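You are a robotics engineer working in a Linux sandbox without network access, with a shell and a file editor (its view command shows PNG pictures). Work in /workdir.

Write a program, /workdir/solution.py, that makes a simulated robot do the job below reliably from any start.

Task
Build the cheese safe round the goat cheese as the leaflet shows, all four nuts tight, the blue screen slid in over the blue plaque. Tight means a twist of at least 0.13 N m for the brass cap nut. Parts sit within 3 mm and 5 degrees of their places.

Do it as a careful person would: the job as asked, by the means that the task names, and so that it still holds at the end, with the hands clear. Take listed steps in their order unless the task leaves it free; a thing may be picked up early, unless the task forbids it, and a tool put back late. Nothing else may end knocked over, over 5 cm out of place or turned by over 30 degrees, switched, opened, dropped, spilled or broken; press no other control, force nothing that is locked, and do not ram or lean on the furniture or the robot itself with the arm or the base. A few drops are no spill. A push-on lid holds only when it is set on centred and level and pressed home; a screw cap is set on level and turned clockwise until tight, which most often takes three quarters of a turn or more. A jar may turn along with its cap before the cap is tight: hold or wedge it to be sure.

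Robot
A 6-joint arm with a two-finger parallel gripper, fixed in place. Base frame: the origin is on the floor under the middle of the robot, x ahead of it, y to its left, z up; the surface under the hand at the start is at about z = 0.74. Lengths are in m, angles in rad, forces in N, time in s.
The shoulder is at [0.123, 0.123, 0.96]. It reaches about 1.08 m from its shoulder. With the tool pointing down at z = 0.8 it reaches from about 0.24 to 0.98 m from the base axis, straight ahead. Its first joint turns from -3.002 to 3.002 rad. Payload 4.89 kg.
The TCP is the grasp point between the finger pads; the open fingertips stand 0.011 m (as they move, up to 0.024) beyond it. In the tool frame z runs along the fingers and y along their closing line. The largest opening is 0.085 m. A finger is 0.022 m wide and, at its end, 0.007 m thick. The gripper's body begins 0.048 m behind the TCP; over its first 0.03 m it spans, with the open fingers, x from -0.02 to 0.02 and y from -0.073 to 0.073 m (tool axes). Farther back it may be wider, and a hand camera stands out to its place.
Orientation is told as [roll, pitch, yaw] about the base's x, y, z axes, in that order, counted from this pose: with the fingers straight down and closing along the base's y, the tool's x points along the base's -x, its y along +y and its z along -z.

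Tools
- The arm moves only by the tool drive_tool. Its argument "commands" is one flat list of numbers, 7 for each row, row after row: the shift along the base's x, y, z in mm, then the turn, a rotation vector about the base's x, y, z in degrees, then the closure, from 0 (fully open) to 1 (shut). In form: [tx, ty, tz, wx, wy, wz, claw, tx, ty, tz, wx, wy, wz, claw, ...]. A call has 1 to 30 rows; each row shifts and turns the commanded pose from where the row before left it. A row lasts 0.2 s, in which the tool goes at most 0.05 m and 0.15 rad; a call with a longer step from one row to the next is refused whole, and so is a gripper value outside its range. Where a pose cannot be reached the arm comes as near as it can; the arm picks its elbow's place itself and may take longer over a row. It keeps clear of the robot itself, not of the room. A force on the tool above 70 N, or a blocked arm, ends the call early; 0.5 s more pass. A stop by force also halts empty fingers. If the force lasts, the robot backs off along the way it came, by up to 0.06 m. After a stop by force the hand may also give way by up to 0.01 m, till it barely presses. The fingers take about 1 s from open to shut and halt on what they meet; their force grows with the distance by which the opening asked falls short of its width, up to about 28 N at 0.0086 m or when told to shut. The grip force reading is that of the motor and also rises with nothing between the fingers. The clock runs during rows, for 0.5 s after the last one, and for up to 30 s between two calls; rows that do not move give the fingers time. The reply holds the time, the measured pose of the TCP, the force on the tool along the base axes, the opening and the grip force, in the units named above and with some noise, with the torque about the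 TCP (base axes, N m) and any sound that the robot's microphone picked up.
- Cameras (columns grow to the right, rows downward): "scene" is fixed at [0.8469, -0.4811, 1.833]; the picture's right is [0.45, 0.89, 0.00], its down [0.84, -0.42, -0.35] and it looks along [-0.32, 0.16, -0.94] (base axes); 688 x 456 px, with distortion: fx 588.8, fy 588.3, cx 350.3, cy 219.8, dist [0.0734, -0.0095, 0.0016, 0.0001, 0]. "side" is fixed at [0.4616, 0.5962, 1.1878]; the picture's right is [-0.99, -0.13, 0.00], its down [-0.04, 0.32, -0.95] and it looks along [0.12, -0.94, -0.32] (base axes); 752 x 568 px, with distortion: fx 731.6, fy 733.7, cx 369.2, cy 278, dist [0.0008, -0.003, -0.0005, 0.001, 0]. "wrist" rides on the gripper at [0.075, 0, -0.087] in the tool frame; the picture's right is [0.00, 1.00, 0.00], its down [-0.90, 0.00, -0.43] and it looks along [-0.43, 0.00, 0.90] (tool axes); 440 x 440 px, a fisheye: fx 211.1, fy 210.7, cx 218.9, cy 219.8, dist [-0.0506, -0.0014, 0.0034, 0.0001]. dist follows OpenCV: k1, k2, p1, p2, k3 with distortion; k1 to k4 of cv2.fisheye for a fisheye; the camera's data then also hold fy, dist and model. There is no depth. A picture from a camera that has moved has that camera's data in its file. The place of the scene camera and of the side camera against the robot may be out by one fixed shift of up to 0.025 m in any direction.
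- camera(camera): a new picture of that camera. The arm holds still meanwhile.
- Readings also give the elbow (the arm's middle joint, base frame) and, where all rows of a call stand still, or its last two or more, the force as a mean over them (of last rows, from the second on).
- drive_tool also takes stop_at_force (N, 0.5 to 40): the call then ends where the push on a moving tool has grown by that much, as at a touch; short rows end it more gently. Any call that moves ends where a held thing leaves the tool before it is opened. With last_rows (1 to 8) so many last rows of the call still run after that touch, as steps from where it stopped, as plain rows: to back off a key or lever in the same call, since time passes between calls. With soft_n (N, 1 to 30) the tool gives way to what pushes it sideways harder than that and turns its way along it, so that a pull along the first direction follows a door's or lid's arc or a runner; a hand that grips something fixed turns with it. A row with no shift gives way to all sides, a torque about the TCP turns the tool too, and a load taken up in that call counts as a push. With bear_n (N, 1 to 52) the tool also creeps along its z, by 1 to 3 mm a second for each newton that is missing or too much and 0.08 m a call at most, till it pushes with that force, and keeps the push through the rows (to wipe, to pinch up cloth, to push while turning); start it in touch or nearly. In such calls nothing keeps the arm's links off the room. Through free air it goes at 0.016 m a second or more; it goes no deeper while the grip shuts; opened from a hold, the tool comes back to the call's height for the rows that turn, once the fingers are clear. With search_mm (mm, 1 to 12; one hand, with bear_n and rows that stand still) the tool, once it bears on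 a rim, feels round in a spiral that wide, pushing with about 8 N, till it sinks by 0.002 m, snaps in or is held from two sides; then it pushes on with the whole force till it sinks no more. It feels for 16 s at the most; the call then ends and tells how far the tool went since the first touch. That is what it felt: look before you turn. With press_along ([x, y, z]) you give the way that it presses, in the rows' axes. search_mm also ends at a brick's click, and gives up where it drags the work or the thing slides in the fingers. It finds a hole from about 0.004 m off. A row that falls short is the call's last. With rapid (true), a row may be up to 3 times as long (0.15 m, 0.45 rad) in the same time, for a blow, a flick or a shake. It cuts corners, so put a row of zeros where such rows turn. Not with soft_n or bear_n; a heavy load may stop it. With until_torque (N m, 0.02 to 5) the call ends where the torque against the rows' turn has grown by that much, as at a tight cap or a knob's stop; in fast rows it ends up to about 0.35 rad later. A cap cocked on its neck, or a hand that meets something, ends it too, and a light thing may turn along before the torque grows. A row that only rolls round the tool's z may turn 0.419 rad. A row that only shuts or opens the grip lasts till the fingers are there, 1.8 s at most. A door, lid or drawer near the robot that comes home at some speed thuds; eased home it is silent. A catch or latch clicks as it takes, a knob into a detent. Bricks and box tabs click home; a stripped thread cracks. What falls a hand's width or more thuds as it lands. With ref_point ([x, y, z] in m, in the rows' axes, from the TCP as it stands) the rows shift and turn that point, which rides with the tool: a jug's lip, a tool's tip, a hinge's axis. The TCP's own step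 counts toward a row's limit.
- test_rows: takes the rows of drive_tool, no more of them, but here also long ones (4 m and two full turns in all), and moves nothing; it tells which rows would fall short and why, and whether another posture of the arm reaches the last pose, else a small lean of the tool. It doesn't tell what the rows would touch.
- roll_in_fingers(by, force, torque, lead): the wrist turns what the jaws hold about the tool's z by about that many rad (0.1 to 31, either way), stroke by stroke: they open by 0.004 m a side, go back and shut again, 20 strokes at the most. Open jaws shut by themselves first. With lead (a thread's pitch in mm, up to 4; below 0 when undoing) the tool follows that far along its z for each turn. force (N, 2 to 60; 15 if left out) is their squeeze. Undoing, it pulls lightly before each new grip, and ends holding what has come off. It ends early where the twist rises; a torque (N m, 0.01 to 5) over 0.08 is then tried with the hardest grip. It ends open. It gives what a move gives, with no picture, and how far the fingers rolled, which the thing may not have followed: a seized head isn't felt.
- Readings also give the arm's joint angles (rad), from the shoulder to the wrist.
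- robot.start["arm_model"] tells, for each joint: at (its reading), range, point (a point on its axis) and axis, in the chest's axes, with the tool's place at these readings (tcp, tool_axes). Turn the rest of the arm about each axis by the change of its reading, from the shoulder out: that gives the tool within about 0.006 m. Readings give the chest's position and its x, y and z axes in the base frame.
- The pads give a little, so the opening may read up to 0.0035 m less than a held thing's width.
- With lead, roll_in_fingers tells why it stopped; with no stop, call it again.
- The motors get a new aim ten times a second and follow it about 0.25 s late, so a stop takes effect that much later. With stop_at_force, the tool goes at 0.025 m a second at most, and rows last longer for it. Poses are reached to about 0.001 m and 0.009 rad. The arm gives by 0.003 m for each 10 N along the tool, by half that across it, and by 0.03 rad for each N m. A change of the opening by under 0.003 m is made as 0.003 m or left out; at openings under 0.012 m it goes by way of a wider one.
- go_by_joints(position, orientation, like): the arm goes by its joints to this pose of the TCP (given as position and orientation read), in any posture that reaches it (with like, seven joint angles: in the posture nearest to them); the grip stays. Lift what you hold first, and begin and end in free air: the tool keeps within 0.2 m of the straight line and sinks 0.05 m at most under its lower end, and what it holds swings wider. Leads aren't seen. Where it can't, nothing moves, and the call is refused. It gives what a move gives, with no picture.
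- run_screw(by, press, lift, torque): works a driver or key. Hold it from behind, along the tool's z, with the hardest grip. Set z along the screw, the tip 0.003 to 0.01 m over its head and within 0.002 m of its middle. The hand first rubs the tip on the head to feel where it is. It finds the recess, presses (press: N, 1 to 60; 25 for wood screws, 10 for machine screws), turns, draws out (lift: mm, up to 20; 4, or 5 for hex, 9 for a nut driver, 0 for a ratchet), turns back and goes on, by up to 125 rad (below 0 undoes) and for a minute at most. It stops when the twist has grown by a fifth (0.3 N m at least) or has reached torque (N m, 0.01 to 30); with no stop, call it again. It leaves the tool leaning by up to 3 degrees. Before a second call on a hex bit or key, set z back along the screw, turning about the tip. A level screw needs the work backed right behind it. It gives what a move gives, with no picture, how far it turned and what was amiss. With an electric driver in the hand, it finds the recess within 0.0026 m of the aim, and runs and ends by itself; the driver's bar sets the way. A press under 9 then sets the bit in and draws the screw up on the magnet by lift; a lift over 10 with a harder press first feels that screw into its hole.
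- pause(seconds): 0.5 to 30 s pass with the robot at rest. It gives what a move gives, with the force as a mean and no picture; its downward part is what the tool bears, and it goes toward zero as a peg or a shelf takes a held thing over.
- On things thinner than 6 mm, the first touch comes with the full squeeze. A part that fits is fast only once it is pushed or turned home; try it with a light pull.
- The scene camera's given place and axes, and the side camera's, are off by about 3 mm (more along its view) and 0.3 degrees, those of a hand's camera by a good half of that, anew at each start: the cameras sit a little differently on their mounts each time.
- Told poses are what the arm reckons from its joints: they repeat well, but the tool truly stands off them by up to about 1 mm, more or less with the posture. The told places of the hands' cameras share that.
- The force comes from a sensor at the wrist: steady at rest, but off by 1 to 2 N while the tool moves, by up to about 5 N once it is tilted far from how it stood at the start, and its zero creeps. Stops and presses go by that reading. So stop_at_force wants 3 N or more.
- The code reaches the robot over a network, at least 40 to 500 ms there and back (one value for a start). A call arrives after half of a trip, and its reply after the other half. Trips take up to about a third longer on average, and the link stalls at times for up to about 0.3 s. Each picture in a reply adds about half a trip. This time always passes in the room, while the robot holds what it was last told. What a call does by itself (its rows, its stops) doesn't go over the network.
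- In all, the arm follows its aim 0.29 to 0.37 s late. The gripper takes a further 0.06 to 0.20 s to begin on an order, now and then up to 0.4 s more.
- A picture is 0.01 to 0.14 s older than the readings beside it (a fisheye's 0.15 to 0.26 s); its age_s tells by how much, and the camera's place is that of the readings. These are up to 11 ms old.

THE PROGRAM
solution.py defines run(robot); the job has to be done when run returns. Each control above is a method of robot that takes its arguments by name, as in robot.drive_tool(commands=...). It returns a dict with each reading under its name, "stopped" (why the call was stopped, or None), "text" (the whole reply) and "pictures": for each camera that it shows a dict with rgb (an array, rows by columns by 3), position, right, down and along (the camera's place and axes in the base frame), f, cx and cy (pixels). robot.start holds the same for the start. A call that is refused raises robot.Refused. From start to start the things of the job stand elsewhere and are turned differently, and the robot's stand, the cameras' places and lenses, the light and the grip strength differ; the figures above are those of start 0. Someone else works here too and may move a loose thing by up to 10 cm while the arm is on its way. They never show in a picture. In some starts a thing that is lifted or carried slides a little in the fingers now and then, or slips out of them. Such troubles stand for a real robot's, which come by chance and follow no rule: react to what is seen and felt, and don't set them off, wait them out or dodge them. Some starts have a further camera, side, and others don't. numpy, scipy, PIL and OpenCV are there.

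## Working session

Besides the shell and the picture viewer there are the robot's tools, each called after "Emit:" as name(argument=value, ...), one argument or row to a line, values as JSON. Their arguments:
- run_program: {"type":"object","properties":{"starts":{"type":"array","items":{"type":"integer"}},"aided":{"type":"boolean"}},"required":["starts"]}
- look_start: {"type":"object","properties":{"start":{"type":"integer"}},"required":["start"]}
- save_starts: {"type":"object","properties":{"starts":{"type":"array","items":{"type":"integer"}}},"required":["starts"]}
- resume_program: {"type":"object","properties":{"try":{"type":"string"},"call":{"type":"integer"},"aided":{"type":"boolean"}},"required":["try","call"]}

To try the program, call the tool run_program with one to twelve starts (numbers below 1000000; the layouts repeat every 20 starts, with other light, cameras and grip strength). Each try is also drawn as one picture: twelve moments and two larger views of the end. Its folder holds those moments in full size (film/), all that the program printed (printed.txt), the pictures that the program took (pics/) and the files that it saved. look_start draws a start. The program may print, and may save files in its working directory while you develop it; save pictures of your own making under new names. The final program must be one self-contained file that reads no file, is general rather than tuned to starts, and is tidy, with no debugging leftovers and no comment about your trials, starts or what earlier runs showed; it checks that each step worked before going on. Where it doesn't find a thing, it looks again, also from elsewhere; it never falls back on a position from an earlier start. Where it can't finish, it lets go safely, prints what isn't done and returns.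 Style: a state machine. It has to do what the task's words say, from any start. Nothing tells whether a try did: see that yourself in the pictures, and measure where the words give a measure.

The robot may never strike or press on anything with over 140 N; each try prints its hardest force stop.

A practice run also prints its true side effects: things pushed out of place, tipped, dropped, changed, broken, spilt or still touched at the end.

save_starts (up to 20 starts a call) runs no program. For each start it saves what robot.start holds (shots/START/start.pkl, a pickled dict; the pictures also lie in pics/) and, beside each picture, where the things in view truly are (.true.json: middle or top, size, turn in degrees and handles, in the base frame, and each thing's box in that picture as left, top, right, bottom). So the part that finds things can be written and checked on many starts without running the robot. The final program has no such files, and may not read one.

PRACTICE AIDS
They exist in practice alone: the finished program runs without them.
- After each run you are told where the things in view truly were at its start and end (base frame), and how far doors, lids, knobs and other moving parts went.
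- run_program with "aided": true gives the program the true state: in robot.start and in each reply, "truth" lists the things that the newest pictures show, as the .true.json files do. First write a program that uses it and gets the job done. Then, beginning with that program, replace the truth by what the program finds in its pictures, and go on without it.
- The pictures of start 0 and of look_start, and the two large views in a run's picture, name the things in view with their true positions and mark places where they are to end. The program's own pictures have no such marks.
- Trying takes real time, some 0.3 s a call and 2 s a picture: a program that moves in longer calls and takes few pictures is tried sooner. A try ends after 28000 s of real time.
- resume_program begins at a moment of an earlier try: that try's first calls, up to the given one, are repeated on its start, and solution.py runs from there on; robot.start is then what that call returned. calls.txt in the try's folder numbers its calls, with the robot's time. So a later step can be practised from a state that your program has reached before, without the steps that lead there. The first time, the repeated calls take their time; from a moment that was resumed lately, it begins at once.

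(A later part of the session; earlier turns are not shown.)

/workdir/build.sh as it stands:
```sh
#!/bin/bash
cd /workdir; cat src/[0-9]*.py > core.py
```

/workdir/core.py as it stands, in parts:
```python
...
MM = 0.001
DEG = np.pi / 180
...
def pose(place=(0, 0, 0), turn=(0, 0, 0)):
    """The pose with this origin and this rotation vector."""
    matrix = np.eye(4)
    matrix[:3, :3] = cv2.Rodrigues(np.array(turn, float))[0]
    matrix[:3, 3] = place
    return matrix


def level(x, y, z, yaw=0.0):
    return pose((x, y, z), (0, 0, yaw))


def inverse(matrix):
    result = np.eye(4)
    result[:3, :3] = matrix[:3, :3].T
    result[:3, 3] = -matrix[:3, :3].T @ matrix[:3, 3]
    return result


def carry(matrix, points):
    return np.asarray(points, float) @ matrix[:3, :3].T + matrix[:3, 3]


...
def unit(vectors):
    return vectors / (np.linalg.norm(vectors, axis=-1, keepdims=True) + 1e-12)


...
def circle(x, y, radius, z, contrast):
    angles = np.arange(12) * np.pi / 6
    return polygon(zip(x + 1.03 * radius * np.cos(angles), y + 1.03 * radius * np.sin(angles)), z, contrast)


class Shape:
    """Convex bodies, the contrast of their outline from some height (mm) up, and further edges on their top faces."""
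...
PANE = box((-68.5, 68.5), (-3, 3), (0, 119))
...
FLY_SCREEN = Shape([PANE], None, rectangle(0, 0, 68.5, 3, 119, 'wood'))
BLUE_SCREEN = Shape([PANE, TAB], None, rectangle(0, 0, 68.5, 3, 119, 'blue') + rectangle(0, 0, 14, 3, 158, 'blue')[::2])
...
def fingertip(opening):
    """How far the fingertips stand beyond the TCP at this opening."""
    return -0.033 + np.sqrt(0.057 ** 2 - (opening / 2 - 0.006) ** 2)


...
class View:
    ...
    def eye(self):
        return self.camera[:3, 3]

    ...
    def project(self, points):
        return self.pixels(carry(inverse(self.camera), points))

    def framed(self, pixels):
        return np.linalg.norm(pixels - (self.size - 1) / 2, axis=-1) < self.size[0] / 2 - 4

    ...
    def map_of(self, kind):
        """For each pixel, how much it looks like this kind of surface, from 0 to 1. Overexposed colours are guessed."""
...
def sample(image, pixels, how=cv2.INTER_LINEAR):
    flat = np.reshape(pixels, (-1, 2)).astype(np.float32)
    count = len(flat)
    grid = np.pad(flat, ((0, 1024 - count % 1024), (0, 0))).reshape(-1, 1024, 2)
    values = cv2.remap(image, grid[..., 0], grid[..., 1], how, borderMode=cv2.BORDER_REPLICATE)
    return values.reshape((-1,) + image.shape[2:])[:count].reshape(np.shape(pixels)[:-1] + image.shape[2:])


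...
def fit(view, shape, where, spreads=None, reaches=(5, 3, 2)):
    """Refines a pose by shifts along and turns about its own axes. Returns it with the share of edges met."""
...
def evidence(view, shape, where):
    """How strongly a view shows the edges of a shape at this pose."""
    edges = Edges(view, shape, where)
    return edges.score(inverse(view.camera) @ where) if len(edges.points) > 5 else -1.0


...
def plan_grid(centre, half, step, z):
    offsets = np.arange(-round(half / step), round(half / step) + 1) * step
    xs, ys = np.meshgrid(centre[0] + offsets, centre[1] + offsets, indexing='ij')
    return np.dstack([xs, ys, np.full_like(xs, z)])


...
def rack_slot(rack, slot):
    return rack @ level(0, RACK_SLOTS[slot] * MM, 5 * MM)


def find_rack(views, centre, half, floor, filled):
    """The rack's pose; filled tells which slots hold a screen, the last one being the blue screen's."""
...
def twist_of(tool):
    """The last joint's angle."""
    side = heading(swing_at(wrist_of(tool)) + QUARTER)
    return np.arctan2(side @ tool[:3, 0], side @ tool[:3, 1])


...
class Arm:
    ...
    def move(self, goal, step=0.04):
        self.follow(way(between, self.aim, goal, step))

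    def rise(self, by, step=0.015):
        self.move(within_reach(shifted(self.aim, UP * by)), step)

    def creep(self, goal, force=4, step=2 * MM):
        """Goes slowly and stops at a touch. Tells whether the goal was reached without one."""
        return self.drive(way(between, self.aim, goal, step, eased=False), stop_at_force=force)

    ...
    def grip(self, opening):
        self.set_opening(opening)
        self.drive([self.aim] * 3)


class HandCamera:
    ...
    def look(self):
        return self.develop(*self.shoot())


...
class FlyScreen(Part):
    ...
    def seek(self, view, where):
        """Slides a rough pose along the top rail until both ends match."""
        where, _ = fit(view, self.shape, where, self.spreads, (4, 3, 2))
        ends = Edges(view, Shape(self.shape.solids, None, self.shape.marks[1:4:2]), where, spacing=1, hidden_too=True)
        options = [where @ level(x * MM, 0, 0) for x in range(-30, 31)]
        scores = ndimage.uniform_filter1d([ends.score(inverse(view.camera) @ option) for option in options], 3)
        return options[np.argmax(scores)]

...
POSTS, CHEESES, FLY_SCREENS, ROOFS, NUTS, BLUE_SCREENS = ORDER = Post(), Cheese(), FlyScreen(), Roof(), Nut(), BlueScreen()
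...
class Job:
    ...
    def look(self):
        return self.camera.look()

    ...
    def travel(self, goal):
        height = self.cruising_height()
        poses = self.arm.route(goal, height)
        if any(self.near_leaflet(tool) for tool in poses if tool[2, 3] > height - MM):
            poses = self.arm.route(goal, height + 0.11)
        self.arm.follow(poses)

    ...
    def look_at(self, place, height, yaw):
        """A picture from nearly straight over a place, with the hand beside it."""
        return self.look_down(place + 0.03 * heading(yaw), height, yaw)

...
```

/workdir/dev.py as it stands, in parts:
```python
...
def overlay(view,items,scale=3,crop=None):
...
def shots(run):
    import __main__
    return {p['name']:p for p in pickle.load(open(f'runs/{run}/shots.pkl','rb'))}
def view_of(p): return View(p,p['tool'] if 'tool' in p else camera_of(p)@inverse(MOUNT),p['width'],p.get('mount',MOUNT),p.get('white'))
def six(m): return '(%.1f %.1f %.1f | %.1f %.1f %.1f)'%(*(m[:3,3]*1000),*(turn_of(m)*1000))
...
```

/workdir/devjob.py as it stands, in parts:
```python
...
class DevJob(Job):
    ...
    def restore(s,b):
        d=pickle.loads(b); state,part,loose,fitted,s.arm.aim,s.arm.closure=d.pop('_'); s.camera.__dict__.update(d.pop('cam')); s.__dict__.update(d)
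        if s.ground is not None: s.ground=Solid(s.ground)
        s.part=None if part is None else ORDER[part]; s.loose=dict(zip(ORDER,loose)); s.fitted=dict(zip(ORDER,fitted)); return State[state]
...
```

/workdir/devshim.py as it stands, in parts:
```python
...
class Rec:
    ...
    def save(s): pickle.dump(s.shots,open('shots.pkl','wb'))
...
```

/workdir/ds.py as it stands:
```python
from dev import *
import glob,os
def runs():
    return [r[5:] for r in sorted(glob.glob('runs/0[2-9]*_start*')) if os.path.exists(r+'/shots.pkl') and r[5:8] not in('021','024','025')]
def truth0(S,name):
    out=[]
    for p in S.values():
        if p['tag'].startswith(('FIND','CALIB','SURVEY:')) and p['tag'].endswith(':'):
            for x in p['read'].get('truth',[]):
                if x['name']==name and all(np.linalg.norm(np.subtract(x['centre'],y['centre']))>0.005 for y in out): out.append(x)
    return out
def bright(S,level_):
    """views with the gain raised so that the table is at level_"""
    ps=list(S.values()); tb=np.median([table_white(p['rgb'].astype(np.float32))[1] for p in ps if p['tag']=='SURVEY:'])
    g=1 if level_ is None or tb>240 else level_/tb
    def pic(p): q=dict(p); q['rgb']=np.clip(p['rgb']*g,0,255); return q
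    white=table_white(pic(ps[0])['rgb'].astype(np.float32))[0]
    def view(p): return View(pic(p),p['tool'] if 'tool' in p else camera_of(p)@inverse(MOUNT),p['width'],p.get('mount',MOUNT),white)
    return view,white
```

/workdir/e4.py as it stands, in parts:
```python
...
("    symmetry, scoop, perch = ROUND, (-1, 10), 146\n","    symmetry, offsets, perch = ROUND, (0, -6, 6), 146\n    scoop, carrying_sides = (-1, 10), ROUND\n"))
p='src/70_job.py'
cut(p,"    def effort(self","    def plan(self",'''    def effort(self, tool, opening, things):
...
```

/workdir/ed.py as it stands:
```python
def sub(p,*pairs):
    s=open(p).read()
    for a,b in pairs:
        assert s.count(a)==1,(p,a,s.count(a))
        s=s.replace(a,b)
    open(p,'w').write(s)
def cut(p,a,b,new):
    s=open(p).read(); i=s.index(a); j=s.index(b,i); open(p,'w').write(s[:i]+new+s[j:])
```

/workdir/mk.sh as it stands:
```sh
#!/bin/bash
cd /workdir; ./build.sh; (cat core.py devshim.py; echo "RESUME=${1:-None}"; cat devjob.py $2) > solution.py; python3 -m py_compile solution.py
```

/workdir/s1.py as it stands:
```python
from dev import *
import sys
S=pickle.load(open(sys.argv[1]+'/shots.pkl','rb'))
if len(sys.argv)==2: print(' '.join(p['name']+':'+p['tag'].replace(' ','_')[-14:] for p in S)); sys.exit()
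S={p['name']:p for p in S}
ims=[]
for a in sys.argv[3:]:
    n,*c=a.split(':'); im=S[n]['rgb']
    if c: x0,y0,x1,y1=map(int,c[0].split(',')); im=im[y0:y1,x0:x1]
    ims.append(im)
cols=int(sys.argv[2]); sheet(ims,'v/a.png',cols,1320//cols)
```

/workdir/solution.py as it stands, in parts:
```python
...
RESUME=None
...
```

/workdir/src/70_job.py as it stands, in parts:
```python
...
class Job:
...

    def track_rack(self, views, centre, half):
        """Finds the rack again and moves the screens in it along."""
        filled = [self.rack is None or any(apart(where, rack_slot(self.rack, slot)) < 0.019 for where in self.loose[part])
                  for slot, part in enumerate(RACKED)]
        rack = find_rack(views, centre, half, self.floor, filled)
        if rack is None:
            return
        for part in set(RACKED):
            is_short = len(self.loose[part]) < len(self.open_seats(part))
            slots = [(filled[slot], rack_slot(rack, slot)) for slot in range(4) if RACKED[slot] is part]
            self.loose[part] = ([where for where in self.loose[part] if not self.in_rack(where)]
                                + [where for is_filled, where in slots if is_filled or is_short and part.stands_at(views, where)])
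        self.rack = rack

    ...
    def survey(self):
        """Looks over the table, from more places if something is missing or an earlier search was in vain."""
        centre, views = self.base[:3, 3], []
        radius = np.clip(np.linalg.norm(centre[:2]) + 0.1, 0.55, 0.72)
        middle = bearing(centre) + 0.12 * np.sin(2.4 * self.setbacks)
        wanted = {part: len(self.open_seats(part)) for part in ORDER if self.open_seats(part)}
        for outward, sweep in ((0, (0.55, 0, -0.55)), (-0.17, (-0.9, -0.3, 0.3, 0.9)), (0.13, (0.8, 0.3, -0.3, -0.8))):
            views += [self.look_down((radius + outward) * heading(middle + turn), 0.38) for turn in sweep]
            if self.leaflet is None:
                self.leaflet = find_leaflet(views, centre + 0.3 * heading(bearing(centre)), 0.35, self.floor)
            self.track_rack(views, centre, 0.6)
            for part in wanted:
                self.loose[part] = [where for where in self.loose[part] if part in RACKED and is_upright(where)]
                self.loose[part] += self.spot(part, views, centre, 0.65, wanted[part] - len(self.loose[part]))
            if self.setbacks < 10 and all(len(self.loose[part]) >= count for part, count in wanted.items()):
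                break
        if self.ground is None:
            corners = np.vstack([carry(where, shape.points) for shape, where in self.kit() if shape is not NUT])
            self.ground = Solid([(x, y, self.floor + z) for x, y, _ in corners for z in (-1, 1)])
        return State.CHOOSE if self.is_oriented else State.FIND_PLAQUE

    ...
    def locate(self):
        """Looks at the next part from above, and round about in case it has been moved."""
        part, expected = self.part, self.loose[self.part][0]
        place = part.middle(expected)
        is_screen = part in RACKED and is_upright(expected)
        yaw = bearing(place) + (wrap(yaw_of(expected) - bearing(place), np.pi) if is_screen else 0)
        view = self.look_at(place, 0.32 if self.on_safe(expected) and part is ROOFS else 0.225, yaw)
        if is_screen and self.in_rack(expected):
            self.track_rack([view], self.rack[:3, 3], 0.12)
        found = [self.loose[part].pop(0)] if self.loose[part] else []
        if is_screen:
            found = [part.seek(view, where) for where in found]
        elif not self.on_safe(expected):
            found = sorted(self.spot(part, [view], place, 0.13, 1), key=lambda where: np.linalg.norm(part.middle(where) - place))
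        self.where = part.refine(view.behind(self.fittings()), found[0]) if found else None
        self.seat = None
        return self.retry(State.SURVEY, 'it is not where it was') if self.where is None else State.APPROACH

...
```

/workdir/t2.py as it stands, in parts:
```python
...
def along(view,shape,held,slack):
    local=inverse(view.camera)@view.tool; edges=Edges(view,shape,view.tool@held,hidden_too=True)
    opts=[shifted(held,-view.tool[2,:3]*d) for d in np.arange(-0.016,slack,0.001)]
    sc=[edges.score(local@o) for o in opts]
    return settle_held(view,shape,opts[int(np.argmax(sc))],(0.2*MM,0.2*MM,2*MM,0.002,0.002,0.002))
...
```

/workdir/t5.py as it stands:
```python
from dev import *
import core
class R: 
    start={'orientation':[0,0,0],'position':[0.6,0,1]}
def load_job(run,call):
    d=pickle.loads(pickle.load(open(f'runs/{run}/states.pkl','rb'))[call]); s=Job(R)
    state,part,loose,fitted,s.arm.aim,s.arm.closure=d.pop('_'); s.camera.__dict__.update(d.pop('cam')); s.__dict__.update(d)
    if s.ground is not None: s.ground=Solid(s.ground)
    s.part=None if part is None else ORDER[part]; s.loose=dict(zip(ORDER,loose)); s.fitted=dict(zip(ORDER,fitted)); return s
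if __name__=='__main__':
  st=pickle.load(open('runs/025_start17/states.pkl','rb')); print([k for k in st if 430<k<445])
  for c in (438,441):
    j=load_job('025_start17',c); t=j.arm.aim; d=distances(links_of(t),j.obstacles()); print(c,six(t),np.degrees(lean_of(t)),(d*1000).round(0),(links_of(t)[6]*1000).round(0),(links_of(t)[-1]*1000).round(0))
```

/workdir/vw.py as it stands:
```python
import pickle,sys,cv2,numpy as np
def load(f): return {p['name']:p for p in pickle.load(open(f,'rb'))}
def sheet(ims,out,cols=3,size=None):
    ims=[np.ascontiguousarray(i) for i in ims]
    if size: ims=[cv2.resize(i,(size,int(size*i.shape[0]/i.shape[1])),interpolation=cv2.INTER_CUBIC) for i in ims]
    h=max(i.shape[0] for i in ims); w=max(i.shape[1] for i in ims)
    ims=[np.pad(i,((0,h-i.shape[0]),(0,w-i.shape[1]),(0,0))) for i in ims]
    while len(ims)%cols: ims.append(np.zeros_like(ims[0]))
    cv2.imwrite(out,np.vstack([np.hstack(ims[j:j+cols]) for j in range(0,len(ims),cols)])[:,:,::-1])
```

```bash
cd /workdir && python3 s1.py runs/032_start19 | tr ' ' '\n' | awk -F: '$1>430' | tr '\n' ' '; python3 s1.py runs/032_start1047 | tr ' ' '\n' | awk -F: '$1>470' | tr '\n' ' '; python3 s1.py runs/032_start18 | tr ' ' '\n' | awk -F: '$1>215 && $1<300' | tr '\n' ' '; cat > t21.py <<'E'
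from t5 import *
import sys
for run,n in (('032_start19','440'),('032_start1047','480')):
    S=shots(run); p=S[n]; st=pickle.load(open(f'runs/{run}/states.pkl','rb')); c=max(k for k in st if k<int(n)); j=load_job(run,c)
    v=view_of(p); print(run,six(j.rack),[six(w) for w in j.loose[BLUE_SCREENS]])
    r=find_rack([v],j.rack[:3,3],0.12,j.floor,[False,False,False,True]); print(' rack',r is not None and six(r))
    print(' truth',[(x['name'],x['centre'],x['yaw']) for x in p['read']['truth'] if 'blue' in x['name'] or 'holder' in x['name']])
    w=j.loose[BLUE_SCREENS][0] if r is None else rack_slot(r,3)
    w2=BLUE_SCREENS.seek(v,w); w3,sh=fit(v,BLUE_SCREEN,w2,BLUE_SCREENS.spreads,(3,2)); print(six(w),six(w2),six(w3),sh)
    cv2.imwrite(f'v/{run}.png',overlay(v,[(BLUE_SCREEN,w3)],3,60)[...,::-1])
ims=[cv2.imread(f'v/{r}.png')[...,::-1] for r in ('032_start19','032_start1047')]
sheet(ims,'v/a.png',2,660)
E
python3 t21.py
```

```text
438:FASTEN:nut 440:TE:blue_screen 443:EY:blue_screen 445:EY:blue_screen 447:EY:blue_screen 449:EY:blue_screen 451:EY:blue_screen 453:EY:blue_screen 455:EY:blue_screen 457:EY:blue_screen 459:EY:blue_screen 461:EY:blue_screen 463:EY:blue_screen 466:EY:blue_screen 468:EY:blue_screen 470:EY:blue_screen 472:EY:blue_screen 474:EY:blue_screen 476:EY:blue_screen 478:EY:blue_screen 480:EY:blue_screen 482:EY:blue_screen 484:EY:blue_screen 486:EY:blue_screen 478:FASTEN:nut 480:TE:blue_screen 483:EY:blue_screen 485:EY:blue_screen 487:EY:blue_screen 489:EY:blue_screen 491:EY:blue_screen 493:EY:blue_screen 495:EY:blue_screen 497:EY:blue_screen 499:EY:blue_screen 501:EY:blue_screen 503:EY:blue_screen 506:TE:blue_screen 508:CH:blue_screen 511:SP:blue_screen 513:FT:blue_screen 515:GN:blue_screen 518:GN:blue_screen 528:FY:blue_screen 217:ATE:fly_screen 220:ACH:fly_screen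 223:ASP:fly_screen 225:IFT:fly_screen 232:ASP:fly_screen 234:IFT:fly_screen 236:IGN:fly_screen 240:VER:fly_screen 242:ATE:fly_screen 244:VEY:fly_screen 246:VEY:fly_screen 248:VEY:fly_screen 250:VEY:fly_screen 252:VEY:fly_screen 254:VEY:fly_screen 256:VEY:fly_screen 258:VEY:fly_screen 260:VEY:fly_screen 262:VEY:fly_screen 264:VEY:fly_screen 266:VEY:fly_screen 268:VEY:fly_screen 270:VEY:fly_screen 272:VEY:fly_screen 274:VEY:fly_screen 276:VEY:fly_screen 278:VEY:fly_screen 280:VEY:fly_screen 282:VEY:fly_screen 284:VEY:fly_screen 286:VEY:fly_screen 288:ATE:fly_screen 290:VEY:fly_screen 292:VEY:fly_screen 294:VEY:fly_screen 296:VEY:fly_screen 298:VEY:fly_screen 032_start19 (65.8 -979.0 739.5 | 0.0 0.0 2495.8) ['(31.5 -1024.6 744.5 | 0.0 0.0 2495.8)']
 rack (40.8 -999.0 739.5 | 0.0 0.0 2303.8)
 truth [('blue sliding screen', [0.833, -0.102, 0.824], -26.0)]
(-1.5 -1037.2 744.5 | 0.0 0.0 2303.8) (-15.6 -1021.6 744.5 | 0.0 0.0 2303.8) (-15.4 -1021.4 744.5 | 0.0 0.0 2303.9) 0.0
032_start1047 (-82.7 -988.4 739.6 | 0.0 0.0 2408.6) ['(-120.8 -1030.8 744.6 | 0.0 0.0 2408.6)']
 rack (-80.7 -1018.4 739.6 | 0.0 0.0 2391.1)
 truth [('blue sliding screen', [0.81, -0.165, 0.824], -66.0)]
(-119.6 -1060.1 744.6 | 0.0 0.0 2391.1) (-122.1 -1048.2 744.5 | 0.0 0.0 2358.8) (-122.0 -1048.2 744.5 | 0.0 0.0 2357.6) 0.5206611570247934
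```

```bash
cd /workdir && python3 s1.py runs/032_start18 3 234 240 242 244 246 288 && cp v/a.png v/b.png && python3 s1.py runs/032_start19 | tr ' ' '\n' | awk -F: '$1>345 && $1<362' | tr '\n' ' '; grep -n -A12 'call 225' runs/032_start18/log.txt | cut -c1-170 | head -30
```

```text
348:RECOVER:nut 350:LOCATE:nut 352:SURVEY:nut 354:SURVEY:nut 356:SURVEY:nut 358:LOCATE:nut 360:APPROACH:nut 287:== PARK:fly screen call 225 t 482
288-  #226 drive 7 z 935.1 F [-0.7, -0.2, 0.0] w 6.0 41.6 
289-  #227 drive 30 4 z 893.5 F [-0.6, 0.3, 0.7] w 6.0 41.2 
290-  #228 drive 8 4 z 890.7 F [-0.4, -1.1, 2.2] w 6.0 41.3 stopped in row 5: touch
291-  #229 drive 3 z 889.5 F [-1.01, -0.34, 0.4] w 14.8 0.1 
292-== SQUARE_UP:fly screen call 229 t 494
293-  #230 drive 10 z 890.1 F [0.7, -0.4, -0.2] w 14.8 0.1 
294-== GRASP:fly screen call 230 t 497
295-  #231 drive 3 z 890.0 F [0.71, -0.3, -0.03] w 6.0 41.7 
296-== LIFT:fly screen call 232 t 499
297-  #233 drive 7 z 925.4 F [-0.3, 0.2, -0.2] w 6.0 40.8 
298-== ALIGN:fly screen call 234 t 502
299-  #235 drive 19 z 1047.3 F [-0.4, 0.1, 0.3] w 0.0 34.7 stopped in row 6: the held thing left the tool; the commanded pose is now the measured one
```

View /workdir/v/b.png

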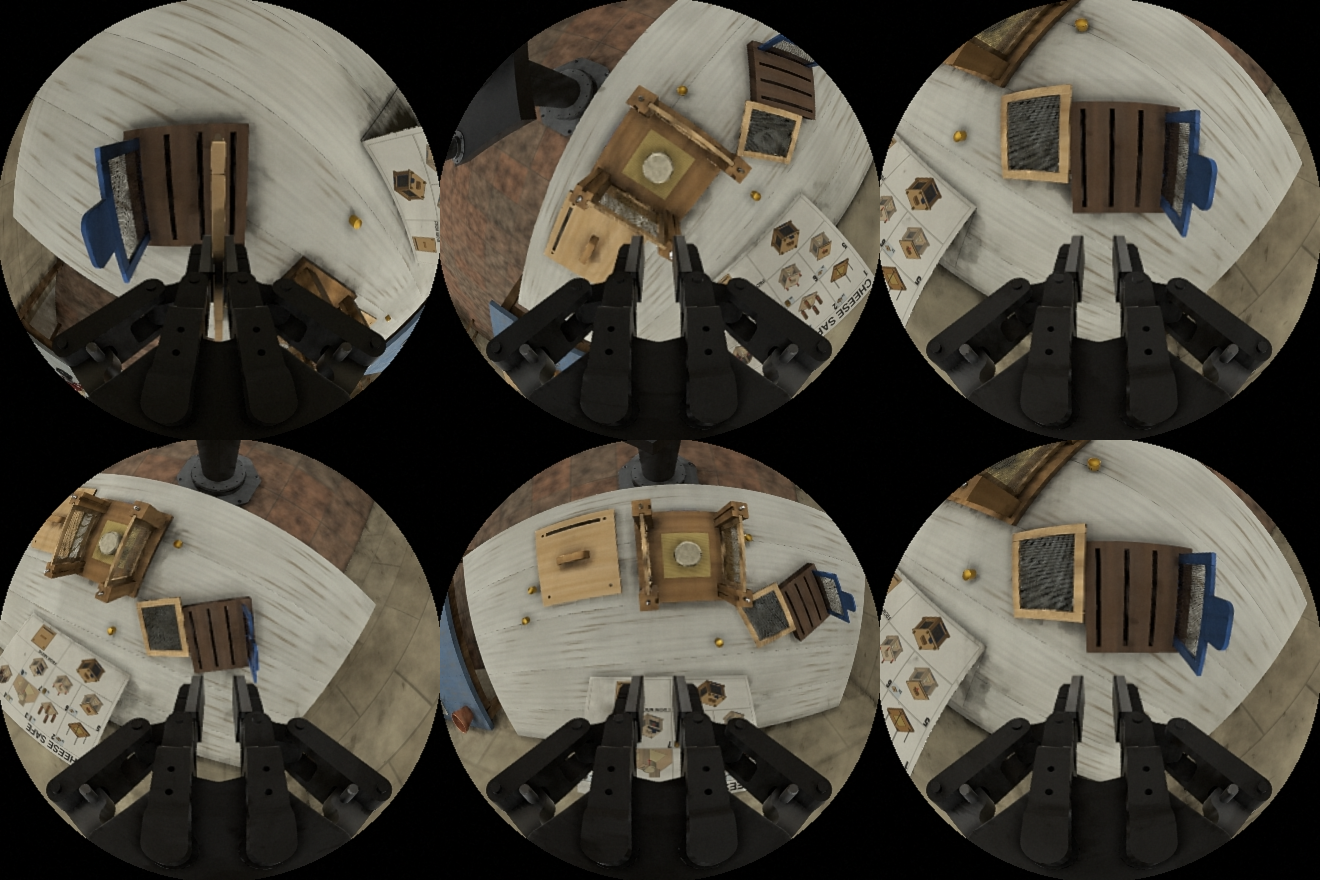

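```bash
cd /workdir && python3 - <<'E'
from dev import *
S=shots('032_start18'); p=S['242']
print([x for x in p['read']['truth'] if 'screen' in x['name']])
v=view_of(p)
best=None
for sg in (1,-1):
  for yaw in (-13,167):
    w=pose((0.637,-0.353,0.759))@level(0,0,0,yaw*DEG)@pose(turn=(sg*106*DEG,0,0))@pose(-PANE.points.mean(axis=0))
    print(sg,yaw,evidence(v,Shape([PANE],'any'),w), carry(w,[(0,0,0),(0,0,.119)]))
im=cv2.resize(p['rgb'][60:210,100:220],None,fx=6,fy=6,interpolation=cv2.INTER_CUBIC); cv2.imwrite('v/a.png',im[...,::-1])
E
```

```text
[{'name': 'fly screen', 'centre': [0.455, -0.331, 0.818], 'size': [0.137, 0.006, 0.119], 'yaw': -46.0, 'tilt': 0, 'foot_top_z': [0.758, 0.877]}, {'name': 'fly screen', 'centre': [0.341, -0.442, 0.818], 'size': [0.137, 0.006, 0.119], 'yaw': -46.0, 'tilt': 0, 'foot_top_z': [0.758, 0.877]}, {'name': 'fly screen', 'centre': [0.637, -0.353, 0.759], 'size': [0.137, 0.006, 0.119], 'yaw': -13.0, 'tilt': 106, 'foot_top_z': [0.739, 0.779]}, {'name': 'blue sliding screen', 'centre': [0.71, -0.176, 0.824], 'size': [0.137, 0.006, 0.158], 'yaw': -11.0, 'tilt': 0, 'foot_top_z': [0.745, 0.903]}, {'name': 'screen holder', 'centre': [0.699, -0.232, 0.756], 'size': [0.15, 0.16, 0.032], 'yaw': -101.0, 'tilt': 0, 'foot_top_z': [0.74, 0.772]}]
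1 -13 0.907905121653964 [[ 0.65 -0.3   0.78]
 [ 0.62 -0.41  0.74]]
1 167 0.4299174455010478 [[ 0.62 -0.41  0.78]
 [ 0.65 -0.3   0.74]]
-1 -13 0.42994442498014657 [[ 0.62 -0.41  0.78]
 [ 0.65 -0.3   0.74]]
-1 167 0.9079051216539641 [[ 0.65 -0.3   0.78]
 [ 0.62 -0.41  0.74]]
```

View /workdir/v/a.png

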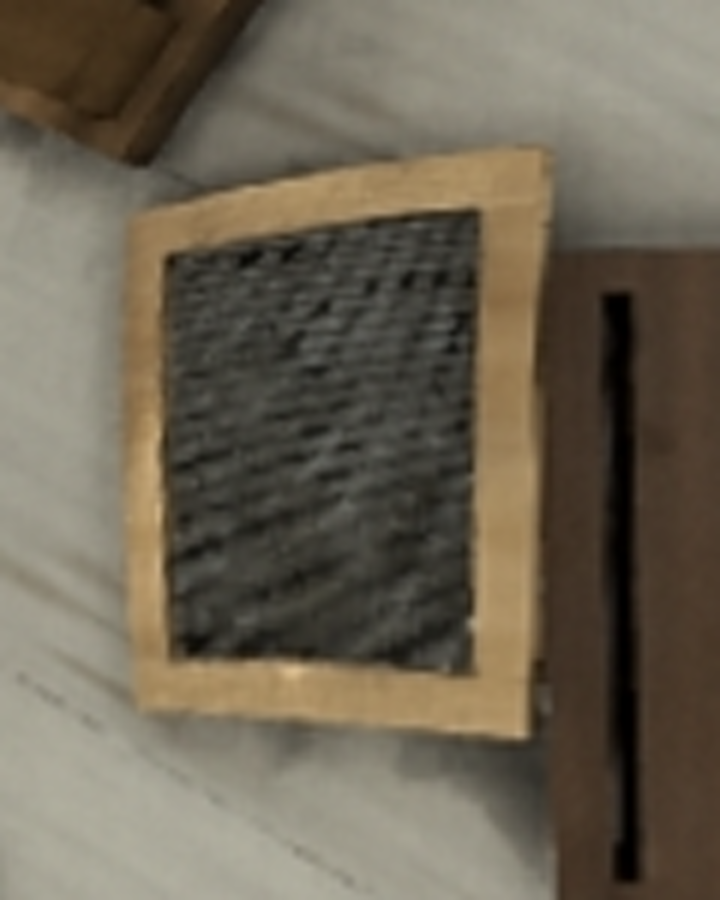

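```bash
cd /workdir && cat > x4.py <<'E'
def run(robot):
    R=Rec(robot); R.states={}; job=DevJob(R)
    R.n=RESUME[1]; job.restore(pickle.load(open('/workdir/runs/%s/states.pkl'%RESUME[0],'rb'))[R.n]); arm=job.arm; job.cur='x'
    w=pose((0.637,-0.353,0.759))@level(0,0,0,-13*DEG)@pose(turn=(106*DEG,0,0))@pose(-PANE.points.mean(axis=0))
    try:
        v=job.look_at(carry(w,FLY_SCREEN.middle),0.2,-13*DEG)
        w,sh=fit(v,Shape([PANE],'any'),w,(2*MM,1*MM,2*MM,0.01,0.01,0.01)); print(six(w),sh)
        # tool normal to the screen, closing along the screen's x
        def tool(x,z,h,op):
            m=np.eye(4); m[:3,:3]=np.array([(0,0,-1),(1,0,0),(0,-1,0)]).T; m[:3,3]=(x*MM,h*MM+fingertip(op*MM),z*MM)
            a=w@m; b=a@pose(turn=(0,0,np.pi)); return a if abs(twist_of(a))<abs(twist_of(b)) else b
        arm.grip(0)
        for x,z in ((0,60),(61,60),(0,110),(30,40)):
            job.travel(tool(x,z,25,0)) if x==0 and z==60 else arm.move(tool(x,z,25,0),0.02)
            arm.creep(tool(x,z,8,0),3.5,2*MM)
            ok=arm.creep(tool(x,z,-8,0),3,0.5*MM)
            R.pause(seconds=0.5); arm.reading=R.last
            print('touch',x,z,ok,carry(inverse(w)@arm.told,(0,0,fingertip(0)))*1000,arm.reading['force'])
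            job.look()
            arm.move(tool(x,z,25,0),0.01)
        arm.grip(26*MM); arm.move(tool(61.5,70,25,26),0.02); arm.creep(tool(61.5,70,8,26),3.5,2*MM)
        ok=arm.creep(tool(61.5,70,-3,26),3,0.5*MM); print('pinch',ok,carry(inverse(w)@arm.told,(0,0,fingertip(.026)))*1000)
        job.look(); arm.grip(0); print(arm.opening,arm.reading['gripper_force']); job.look()
        arm.rise(0.04,0.005); print(arm.opening,arm.reading['gripper_force']); job.look(); R.camera(camera='scene'); print([x for x in R.truth if 'fly' in x['name']])
    finally: R.save()
E
python3 -c "
import pickle; print([k for k in pickle.load(open('/workdir/runs/032_start18/states.pkl','rb')) if 230<k<270])"; ./mk.sh "('032_start18',242)" x4.py
```

```text
[232, 234, 236, 240, 242, 264]
```

Emit:
resume_program(
  try="032_start18",
  call=242,
  aided=true,
)

```text
start 18: the program ran to its end; ended at 594 s after 38 calls; force stops 0; side effects: none; picture: runs/033_start18/film.png
truly, at the start (base frame, m): cheese safe base middle [0.398, -0.386, 0.817], turned -136.0 degrees; grooved post middle [0.441, -0.178, 0.802], turned -117.0 degrees; grooved post middle [0.645, -0.466, 0.802], turned 76.0 degrees; grooved post middle [0.267, -0.312, 0.802], turned 118.0 degrees; grooved post middle [0.583, -0.419, 0.802], turned 73.0 degrees; fly screen middle [0.689, -0.288, 0.805], turned -11.0 degrees; fly screen middle [0.696, -0.25, 0.805], turned -11.0 degrees; fly screen middle [0.703, -0.213, 0.805], turned -11.0 degrees; blue sliding screen middle [0.71, -0.176, 0.824], turned -11.0 degrees; slotted roof board middle [0.202, -0.54, 0.758], turned -135.0 degrees; dry goat cheese middle [0.378, -0.673, 0.756], turned -63.0 degrees; brass cap nut middle [0.47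, -0.25, 0.751], turned 157.0 degrees; brass cap nut middle [0.17, -0.749, 0.751], turned 131.0 degrees; brass cap nut middle [0.147, -0.667, 0.751], turned 43.0 degrees; brass cap nut middle [0.593, -0.486, 0.751], turned -129.0 degrees
truly, at the end (base frame, m): cheese safe base middle [0.398, -0.386, 0.817], turned -136.0 degrees; grooved post middle [0.4, -0.273, 0.816], turned -137.0 degrees; grooved post middle [0.511, -0.388, 0.816], turned 134.0 degrees; grooved post middle [0.285, -0.384, 0.816], turned -47.0 degrees; grooved post middle [0.396, -0.499, 0.816], turned 44.0 degrees; fly screen middle [0.455, -0.331, 0.818], turned -46.0 degrees; fly screen middle [0.341, -0.442, 0.818], turned -46.0 degrees; fly screen middle [0.634, -0.357, 0.743], turned -12.0 degrees; blue sliding screen middle [0.71, -0.175, 0.824], turned -11.0 degrees; slotted roof board middle [0.202, -0.54, 0.758], turned -135.0 degrees; dry goat cheese middle [0.398, -0.386, 0.774], turned -49.0 degrees; brass cap nut middle [0.47, -0.25, 0.751], turned 157.0 degrees; brass cap nut middle [0.17, -0.749, 0.751], turned 131.0 degrees; brass cap nut middle [0.147, -0.667, 0.751], turned 43.0 degrees; brass cap nut middle [0.593, -0.486, 0.751], turned -129.0 degrees; screen holder middle [0.699, -0.231, 0.756], turned -101.0 degrees
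(650.2 -297.8 775.1 | 1844 -212 -161) 0.9668874172185431
touch 0 60 False [-0.71  3.48 61.44] [-0.1, -0.7, 1.0]
touch 61 60 False [60.58  2.63 60.66] [-0.7, 0.0, 0.2]
touch 0 110 False [  0.05   5.01 111.25] [-0.1, -0.9, 0.5]
touch 30 40 True [29.63 -8.47 42.08] [0.2, -1.4, 1.0]
pinch True [61.73 -2.51 70.87]
0.0 34.7
0.0 34.8
[{'name': 'fly screen', 'centre': [0.455, -0.331, 0.818], 'size': [0.137, 0.006, 0.119], 'yaw': -46.0, 'tilt': 0, 'foot_top_z': [0.758, 0.877]}, {'name': 'fly screen', 'centre': [0.341, -0.442, 0.818], 'size': [0.137, 0.006, 0.119], 'yaw': -46.0, 'tilt': 0, 'foot_top_z': [0.758, 0.877]}, {'name': 'fly screen', 'centre': [0.634, -0.357, 0.743], 'size': [0.137, 0.006, 0.119], 'yaw': -12.0, 'tilt': 90, 'foot_top_z': [0.74, 0.746]}]
```

```bash
cd /workdir && head -3 runs/033_start18/calls.txt; tail -3 runs/033_start18/calls.txt; cat > x4.py <<'E'
def run(robot):
    R=Rec(robot); R.states={}; job=DevJob(R)
    R.n=RESUME[1]; job.restore(pickle.load(open('/workdir/runs/%s/states.pkl'%RESUME[0],'rb'))[R.n]); arm=job.arm; job.cur='x'; arm.aim=arm.told; arm.closure=1
    w=pose((0.634,-0.357,0.743))@level(0,0,0,-12*DEG)@pose(turn=(90*DEG,0,0))@pose(-PANE.points.mean(axis=0))
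    try:
        v=job.look_at(carry(w,FLY_SCREEN.middle),0.2,-13*DEG)
        w,sh=fit(v,Shape([PANE],'any'),w); print(six(w),sh)
        # tool normal to the screen, closing along the screen's x
        def tool(x,z,h,op):
            m=np.eye(4); m[:3,:3]=np.array([(0,0,-1),(1,0,0),(0,-1,0)]).T; m[:3,3]=(x*MM,h*MM+fingertip(op*MM),z*MM)
            a=w@m; b=a@pose(turn=(0,0,np.pi)); return a if abs(twist_of(a))<abs(twist_of(b)) else b
        for x,z in ((0,60),(61,60),(0,110),(30,40),(85,60)):
            job.travel(tool(x,z,25,0)) if x==0 and z==60 else arm.move(tool(x,z,25,0),0.02)
            arm.creep(tool(x,z,8,0),3.5,2*MM)
            ok=arm.creep(tool(x,z,-8,0),3,0.5*MM)
            print('touch',x,z,ok,carry(inverse(w)@arm.told,(0,0,fingertip(0)))*1000,arm.reading['force'])
            arm.move(tool(x,z,25,0),0.01)
        arm.grip(26*MM); arm.move(tool(61.5,70,25,26),0.02); arm.creep(tool(61.5,70,8,26),3.5,2*MM)
        ok=arm.creep(tool(61.5,70,-3,26),3,0.5*MM); print('pinch',ok,carry(inverse(w)@arm.told,(0,0,fingertip(.026)))*1000)
        job.look(); arm.grip(0); print(arm.opening,arm.reading['gripper_force']); job.look()
        arm.rise(0.04,0.005); print(arm.opening,arm.reading['gripper_force']); job.look(); R.camera(camera='scene'); print([x for x in R.truth if 'fly' in x['name'] and x['tilt']])
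    finally: R.save()
E
./mk.sh "('032_start18',242)" x4.py
```

```text
1 3.8 s drive_tool
2 3.9 s camera
3 7.7 s drive_tool
278 593.1 s drive_tool
279 593.3 s camera
280 593.5 s camera
```

Emit:
resume_program(
  try="033_start18",
  call=279,
  aided=true,
)

```text
start 18: the program ran to its end; ended at 674 s after 32 calls; force stops 0; side effects: none; picture: runs/034_start18/film.png
truly, at the start (base frame, m): cheese safe base middle [0.398, -0.386, 0.817], turned -136.0 degrees; grooved post middle [0.441, -0.178, 0.802], turned -117.0 degrees; grooved post middle [0.645, -0.466, 0.802], turned 76.0 degrees; grooved post middle [0.267, -0.312, 0.802], turned 118.0 degrees; grooved post middle [0.583, -0.419, 0.802], turned 73.0 degrees; fly screen middle [0.689, -0.288, 0.805], turned -11.0 degrees; fly screen middle [0.696, -0.25, 0.805], turned -11.0 degrees; fly screen middle [0.703, -0.213, 0.805], turned -11.0 degrees; blue sliding screen middle [0.71, -0.176, 0.824], turned -11.0 degrees; slotted roof board middle [0.202, -0.54, 0.758], turned -135.0 degrees; dry goat cheese middle [0.378, -0.673, 0.756], turned -63.0 degrees; brass cap nut middle [0.47, -0.25, 0.751], turned 157.0 degrees; brass cap nut middle [0.17, -0.749, 0.751], turned 131.0 degrees; brass cap nut middle [0.147, -0.667, 0.751], turned 43.0 degrees; brass cap nut middle [0.593, -0.486, 0.751], turned -129.0 degrees
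truly, at the end (base frame, m): cheese safe base middle [0.398, -0.386, 0.817], turned -136.0 degrees; grooved post middle [0.4, -0.273, 0.816], turned -137.0 degrees; grooved post middle [0.511, -0.388, 0.816], turned 134.0 degrees; grooved post middle [0.285, -0.384, 0.816], turned -47.0 degrees; grooved post middle [0.396, -0.499, 0.816], turned 44.0 degrees; fly screen middle [0.455, -0.331, 0.818], turned -46.0 degrees; fly screen middle [0.341, -0.442, 0.818], turned -46.0 degrees; fly screen middle [0.638, -0.358, 0.743], turned -12.0 degrees; blue sliding screen middle [0.71, -0.175, 0.824], turned -11.0 degrees; slotted roof board middle [0.202, -0.54, 0.758], turned -135.0 degrees; dry goat cheese middle [0.398, -0.386, 0.774], turned -49.0 degrees; brass cap nut middle [0.47, -0.25, 0.751], turned 157.0 degrees; brass cap nut middle [0.17, -0.749, 0.751], turned 131.0 degrees; brass cap nut middle [0.147, -0.667, 0.751], turned 43.0 degrees; brass cap nut middle [0.593, -0.486, 0.751], turned -129.0 degrees; screen holder middle [0.699, -0.231, 0.756], turned -101.0 degrees
(647.2 -299.0 743.0 | 1565 -162 -162) 1.0
touch 0 60 False [-0.31  3.22 60.46] [-1.7, 0.5, 4.3]
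touch 61 60 False [60.57  2.92 59.6 ] [-0.3, -0.3, 1.0]
touch 0 110 False [ -0.1    3.02 109.96] [-0.8, -0.5, 1.1]
touch 30 40 False [29.62  3.02 39.78] [-0.5, 0.0, 1.2]
touch 85 60 False [85.01 -2.78 60.38] [-1.4, 0.0, 1.0]
pinch False [61.47  2.93 70.2 ]
0.0 34.2
0.0 34.5
[{'name': 'fly screen', 'centre': [0.638, -0.358, 0.743], 'size': [0.137, 0.006, 0.119], 'yaw': -12.0, 'tilt': 90, 'foot_top_z': [0.74, 0.746]}]
```

```bash
cd /workdir && cat > t22.py <<'E'
from t5 import *
import core
run='032_start19'; S=shots(run); j=load_job(run,350); views=[view_of(S[n]) for n in ('352','354','356')]
_s=core.search
def spy(*a,**k):
    r=_s(*a,**k); print([(round(float(s),2),six(w)) for s,w in r[:3]]); return r
core.search=spy
print(six(j.rack),j.loose[BLUE_SCREENS])
find_rack(views,j.base[:3,3],0.6,j.floor,[False]*3+[True]); find_rack(views,j.rack[:3,3],0.13,j.floor,[False]*3+[True])
v=views[0]
ims=[S[n]['rgb'] for n in ('352','356')]+[np.dstack([v.map_of('dark')*255,v.map_of('blue')*255,v.map_of('blue')*255]).astype(np.uint8)]
sheet(ims,'v/a.png',3,440)
E
python3 t22.py
```

```text
(805.8 -151.2 739.5 | 0.0 0.0 -418.9) [array([[ 0.91,  0.41,  0.  ,  0.83],
       [-0.41,  0.91,  0.  , -0.1 ],
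       [ 0.  ,  0.  ,  1.  ,  0.74],
       [ 0.  ,  0.  ,  0.  ,  1.  ]])]
[(0.69, '(69.8 -979.0 739.5 | 0.0 0.0 2408.6)'), (0.68, '(14.8 -929.0 739.5 | 0.0 0.0 2199.1)'), (0.6, '(809.8 -154.0 739.5 | 0.0 0.0 -418.9)')]
[(0.7, '(65.8 -979.0 739.5 | 0.0 0.0 2495.8)')]
[(0.6, '(805.8 -151.2 739.5 | 0.0 0.0 -418.9)'), (0.23, '(855.8 -51.2 739.5 | 0.0 0.0 2722.7)')]
[(0.77, '(807.8 -153.2 739.5 | 0.0 0.0 -471.2)')]
```

View /workdir/v/a.png

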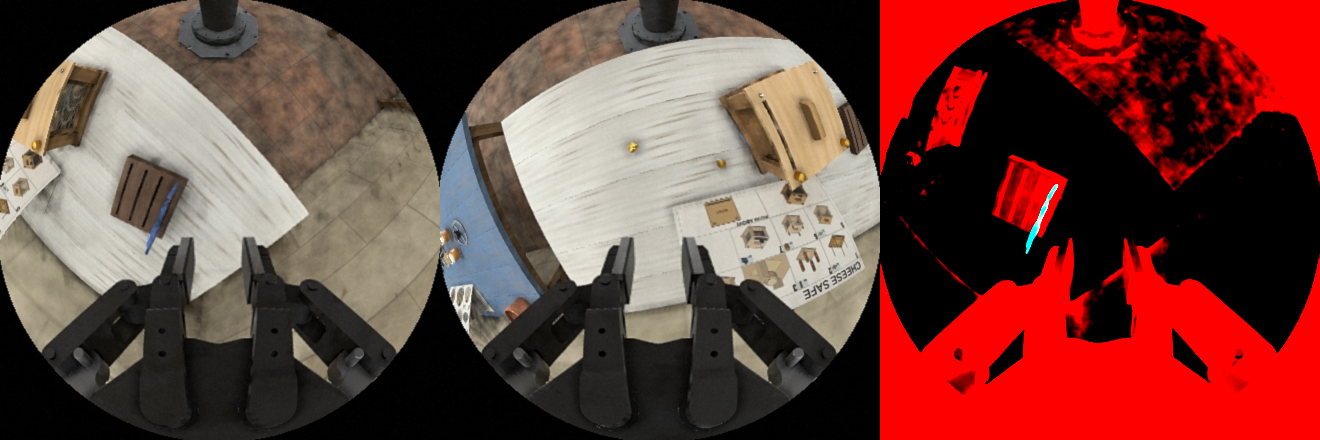

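```bash
cd /workdir && python3 - <<'E'
from ed import *
sub('src/70_job.py',
("""    def track_rack(self, views, centre, half):
        \"\"\"Finds the rack again and moves the screens in it along.\"\"\"
""","""    def track_rack(self, views):
        \"\"\"Finds the rack, or finds it again near where it was, and moves the screens in it along.\"\"\"
        centre, half = (self.base[:3, 3], 0.6) if self.rack is None else (self.rack[:3, 3], 0.13)
"""),
("self.track_rack(views, centre, 0.6)","self.track_rack(views)"),
("self.track_rack([view], self.rack[:3, 3], 0.12)","self.track_rack([view])"))
E
./mk.sh None; for d in runs/02[67]_* runs/03[12]_*; do grep -A1 -E '^   DROP' $d/log.txt | grep -v '^--' | paste - - | sed 's/array//g; s/ \+/ /g; s/origin \[[^]]*\] //; s/base \[[^]]*\] //; s/\.[0-9]* /  /g' | sed "s|^|${d:5} |" | cut -c1-150; done; grep -c 'LIFT:' runs/02[67]_*/log.txt runs/03[12]_*/log.txt | tr '\n' ' ' | sed 's/runs.//g; s/.log.txt//g'
```

```text
026_start17  DROP post from [ 628  -436  196.11] t 6.0	 NOW [([0.787, -0.463, 0.755], 90)]
026_start17  DROP nut from [ 278  -651  136.43] t 4.2	 NOW [([0.295, -0.64, 0.749], 90)]
026_start17  DROP nut from [ 264  -530  33  ] t 1.9	 NOW [([0.265, -0.53, 0.751], 0)]
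026_start17  DROP nut from [ 264  -530  187.05] t 4.5	 NOW [([0.391, -0.559, 0.749], 90)]
027_start1  DROP post from [ 349  -555  60.12] t 25.4	 NOW [([0.349, -0.556, 0.816], 0)]
027_start1  DROP cheese from [ 101  -804  34.75] t 2.3	 NOW [([0.099, -0.799, 0.756], 0)]
027_start1  DROP cheese from [ 347  -442  205  ] t 7.3	 NOW [([0.346, -0.453, 0.774], 0)]
027_start100  DROP fly screen from [784  -53  166.27] t 5.5	 NOW [([0.785, -0.051, 0.805], 2), ([0.806, -0.021, 0.805], 0)]
027_start100  DROP fly screen from [778  -69  65.42] t 2.6	 NOW [([0.778, -0.07, 0.832], 0)]
027_start100  DROP nut from [ 446  -480  194.47] t 7.9	 NOW [([0.433, -0.446, 0.749], 90)]
027_start105  DROP roof from [ 351  -583  96.29] t 4.7	 NOW [([0.351, -0.584, 0.758], 0)]
027_start105  DROP nut from [ 556  -604  119.51] t 4.0	 NOW [([0.577, -0.623, 0.749], 90)]
027_start18  DROP nut from [ 594  -486  34.37] t 2.3	 NOW [([0.623, -0.487, 0.749], 90)]
027_start19  DROP post from [ 399  -273  34.52] t 2.0	 NOW [([0.4, -0.274, 0.802], 0)]
027_start19  DROP nut from [ 389  -644  153.13] t 3.7	 NOW [([0.327, -0.662, 0.749], 90)]
027_start19  DROP nut from [ 323  -556  179.21] t 3.9	 NOW [([0.25, -0.6, 0.749], 90)]
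027_start3  DROP post from [668  -46  196.49] t 5.3	 NOW [([0.674, -0.044, 0.802], 0)]
027_start3  DROP nut from [ 614  -362  128.73] t 4.1	 NOW [([0.663, -0.329, 0.749], 90)]
027_start3  DROP nut from [ 573  -110  195.69] t 7.3	 NOW [([0.604, -0.159, 0.751], 0)]
027_start3  DROP nut from [ 603  -157  183.63] t 4.6	 NOW [([0.628, -0.04, 0.749], 90)]
027_start4  DROP roof from [ 200  -517  188  ] t 5.3	 NOW [([0.2, -0.519, 0.758], 0)]
027_start4  DROP roof from [ 214  -512  193.86] t 5.9	 NOW [([0.201, -0.517, 0.758], 0)]
027_start4  DROP roof from [ 200  -516  170.45] t 5.3	 NOW [([0.199, -0.518, 0.758], 0)]
032_start100  DROP roof from [ 379  -535  169.79] t 6.1	 NOW [([0.38, -0.535, 0.758], 0)]
032_start1047  DROP nut from [ 532  -629  196.72] t 6.4	 NOW [([0.624, -0.629, 0.749], 90), ([0.493, -0.597, 0.898], 0)]
032_start1047  DROP nut from [ 391  -662  117.47] t 12.0	 NOW [([0.551, -0.681, 0.749], 90)]
032_start108  DROP cheese from [ 486  -291  203.37] t 6.3	 NOW []
032_start108  DROP fly screen from [548  300  144.89] t 4.5	 NOW [([0.548, 0.301, 0.805], 0), ([0.554, 0.338, 0.805], 0)]
032_start109  DROP nut from [ 665  -471  197.61] t 5.6	 NOW [([0.674, -0.364, 0.749], 90)]
032_start16  DROP nut from [ 389  -590  32.52] t 2.2	 NOW [([0.369, -0.607, 0.749], 90)]
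032_start18  DROP fly screen from [ 691  -270  188.52] t 4.5	 NOW [([0.637, -0.353, 0.759], 106)]
032_start19  DROP nut from [ 251  -777  190.12] t 4.1	 NOW [([0.278, -0.634, 0.749], 90)]
026_start17:24 027_start1:21 027_start100:22 027_start101:15 027_start102:9 027_start103:15 027_start104:15 027_start105:19 027_start16:28 027_start18:19 027_start19:24 027_start3:21 027_start4:18 031_start102:15 032_start100:16 032_start1019:15 032_start1036:15 032_start1047:21 032_start106:15 032_start107:15 032_start108:19 032_start109:18 032_start110:15 032_start16:17 032_start18:15 032_start19:17 
```

```bash
cd /workdir && cat > t23.py <<'E'
from ds import *
ims=[]
for run in ('032_start18','032_start108','032_start1047','032_start106','031_start102','032_start110'):
    S=shots(run); V=[view_of(p) for p in S.values() if p['tag'] in('SURVEY:','FIND_BASE:','FIND_PLAQUE:')]
    g=plan_grid((0.45,-0.15),1.0,0.004,0.74); tot=0; w=1e-3
    for v in V:
        px=v.project(g); t=(sample(v.clear,px)*v.framed(px)*np.clip(unit(v.eye-g)[...,2],0,1)**4)[...,None]; tot=tot+t*sample(v.rgb,px); w=w+t
    im=np.clip(tot/w*190,0,255).astype(np.uint8).copy()
    cv2.circle(im,(int(1.15/0.004),int(0.55/0.004)),4,(255,0,0),-1)
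    ims.append(im[::-1,::-1][40:440].copy())
sheet(ims,'v/a.png',3,440)
E
python3 t23.py
```

```text
(no output)
```

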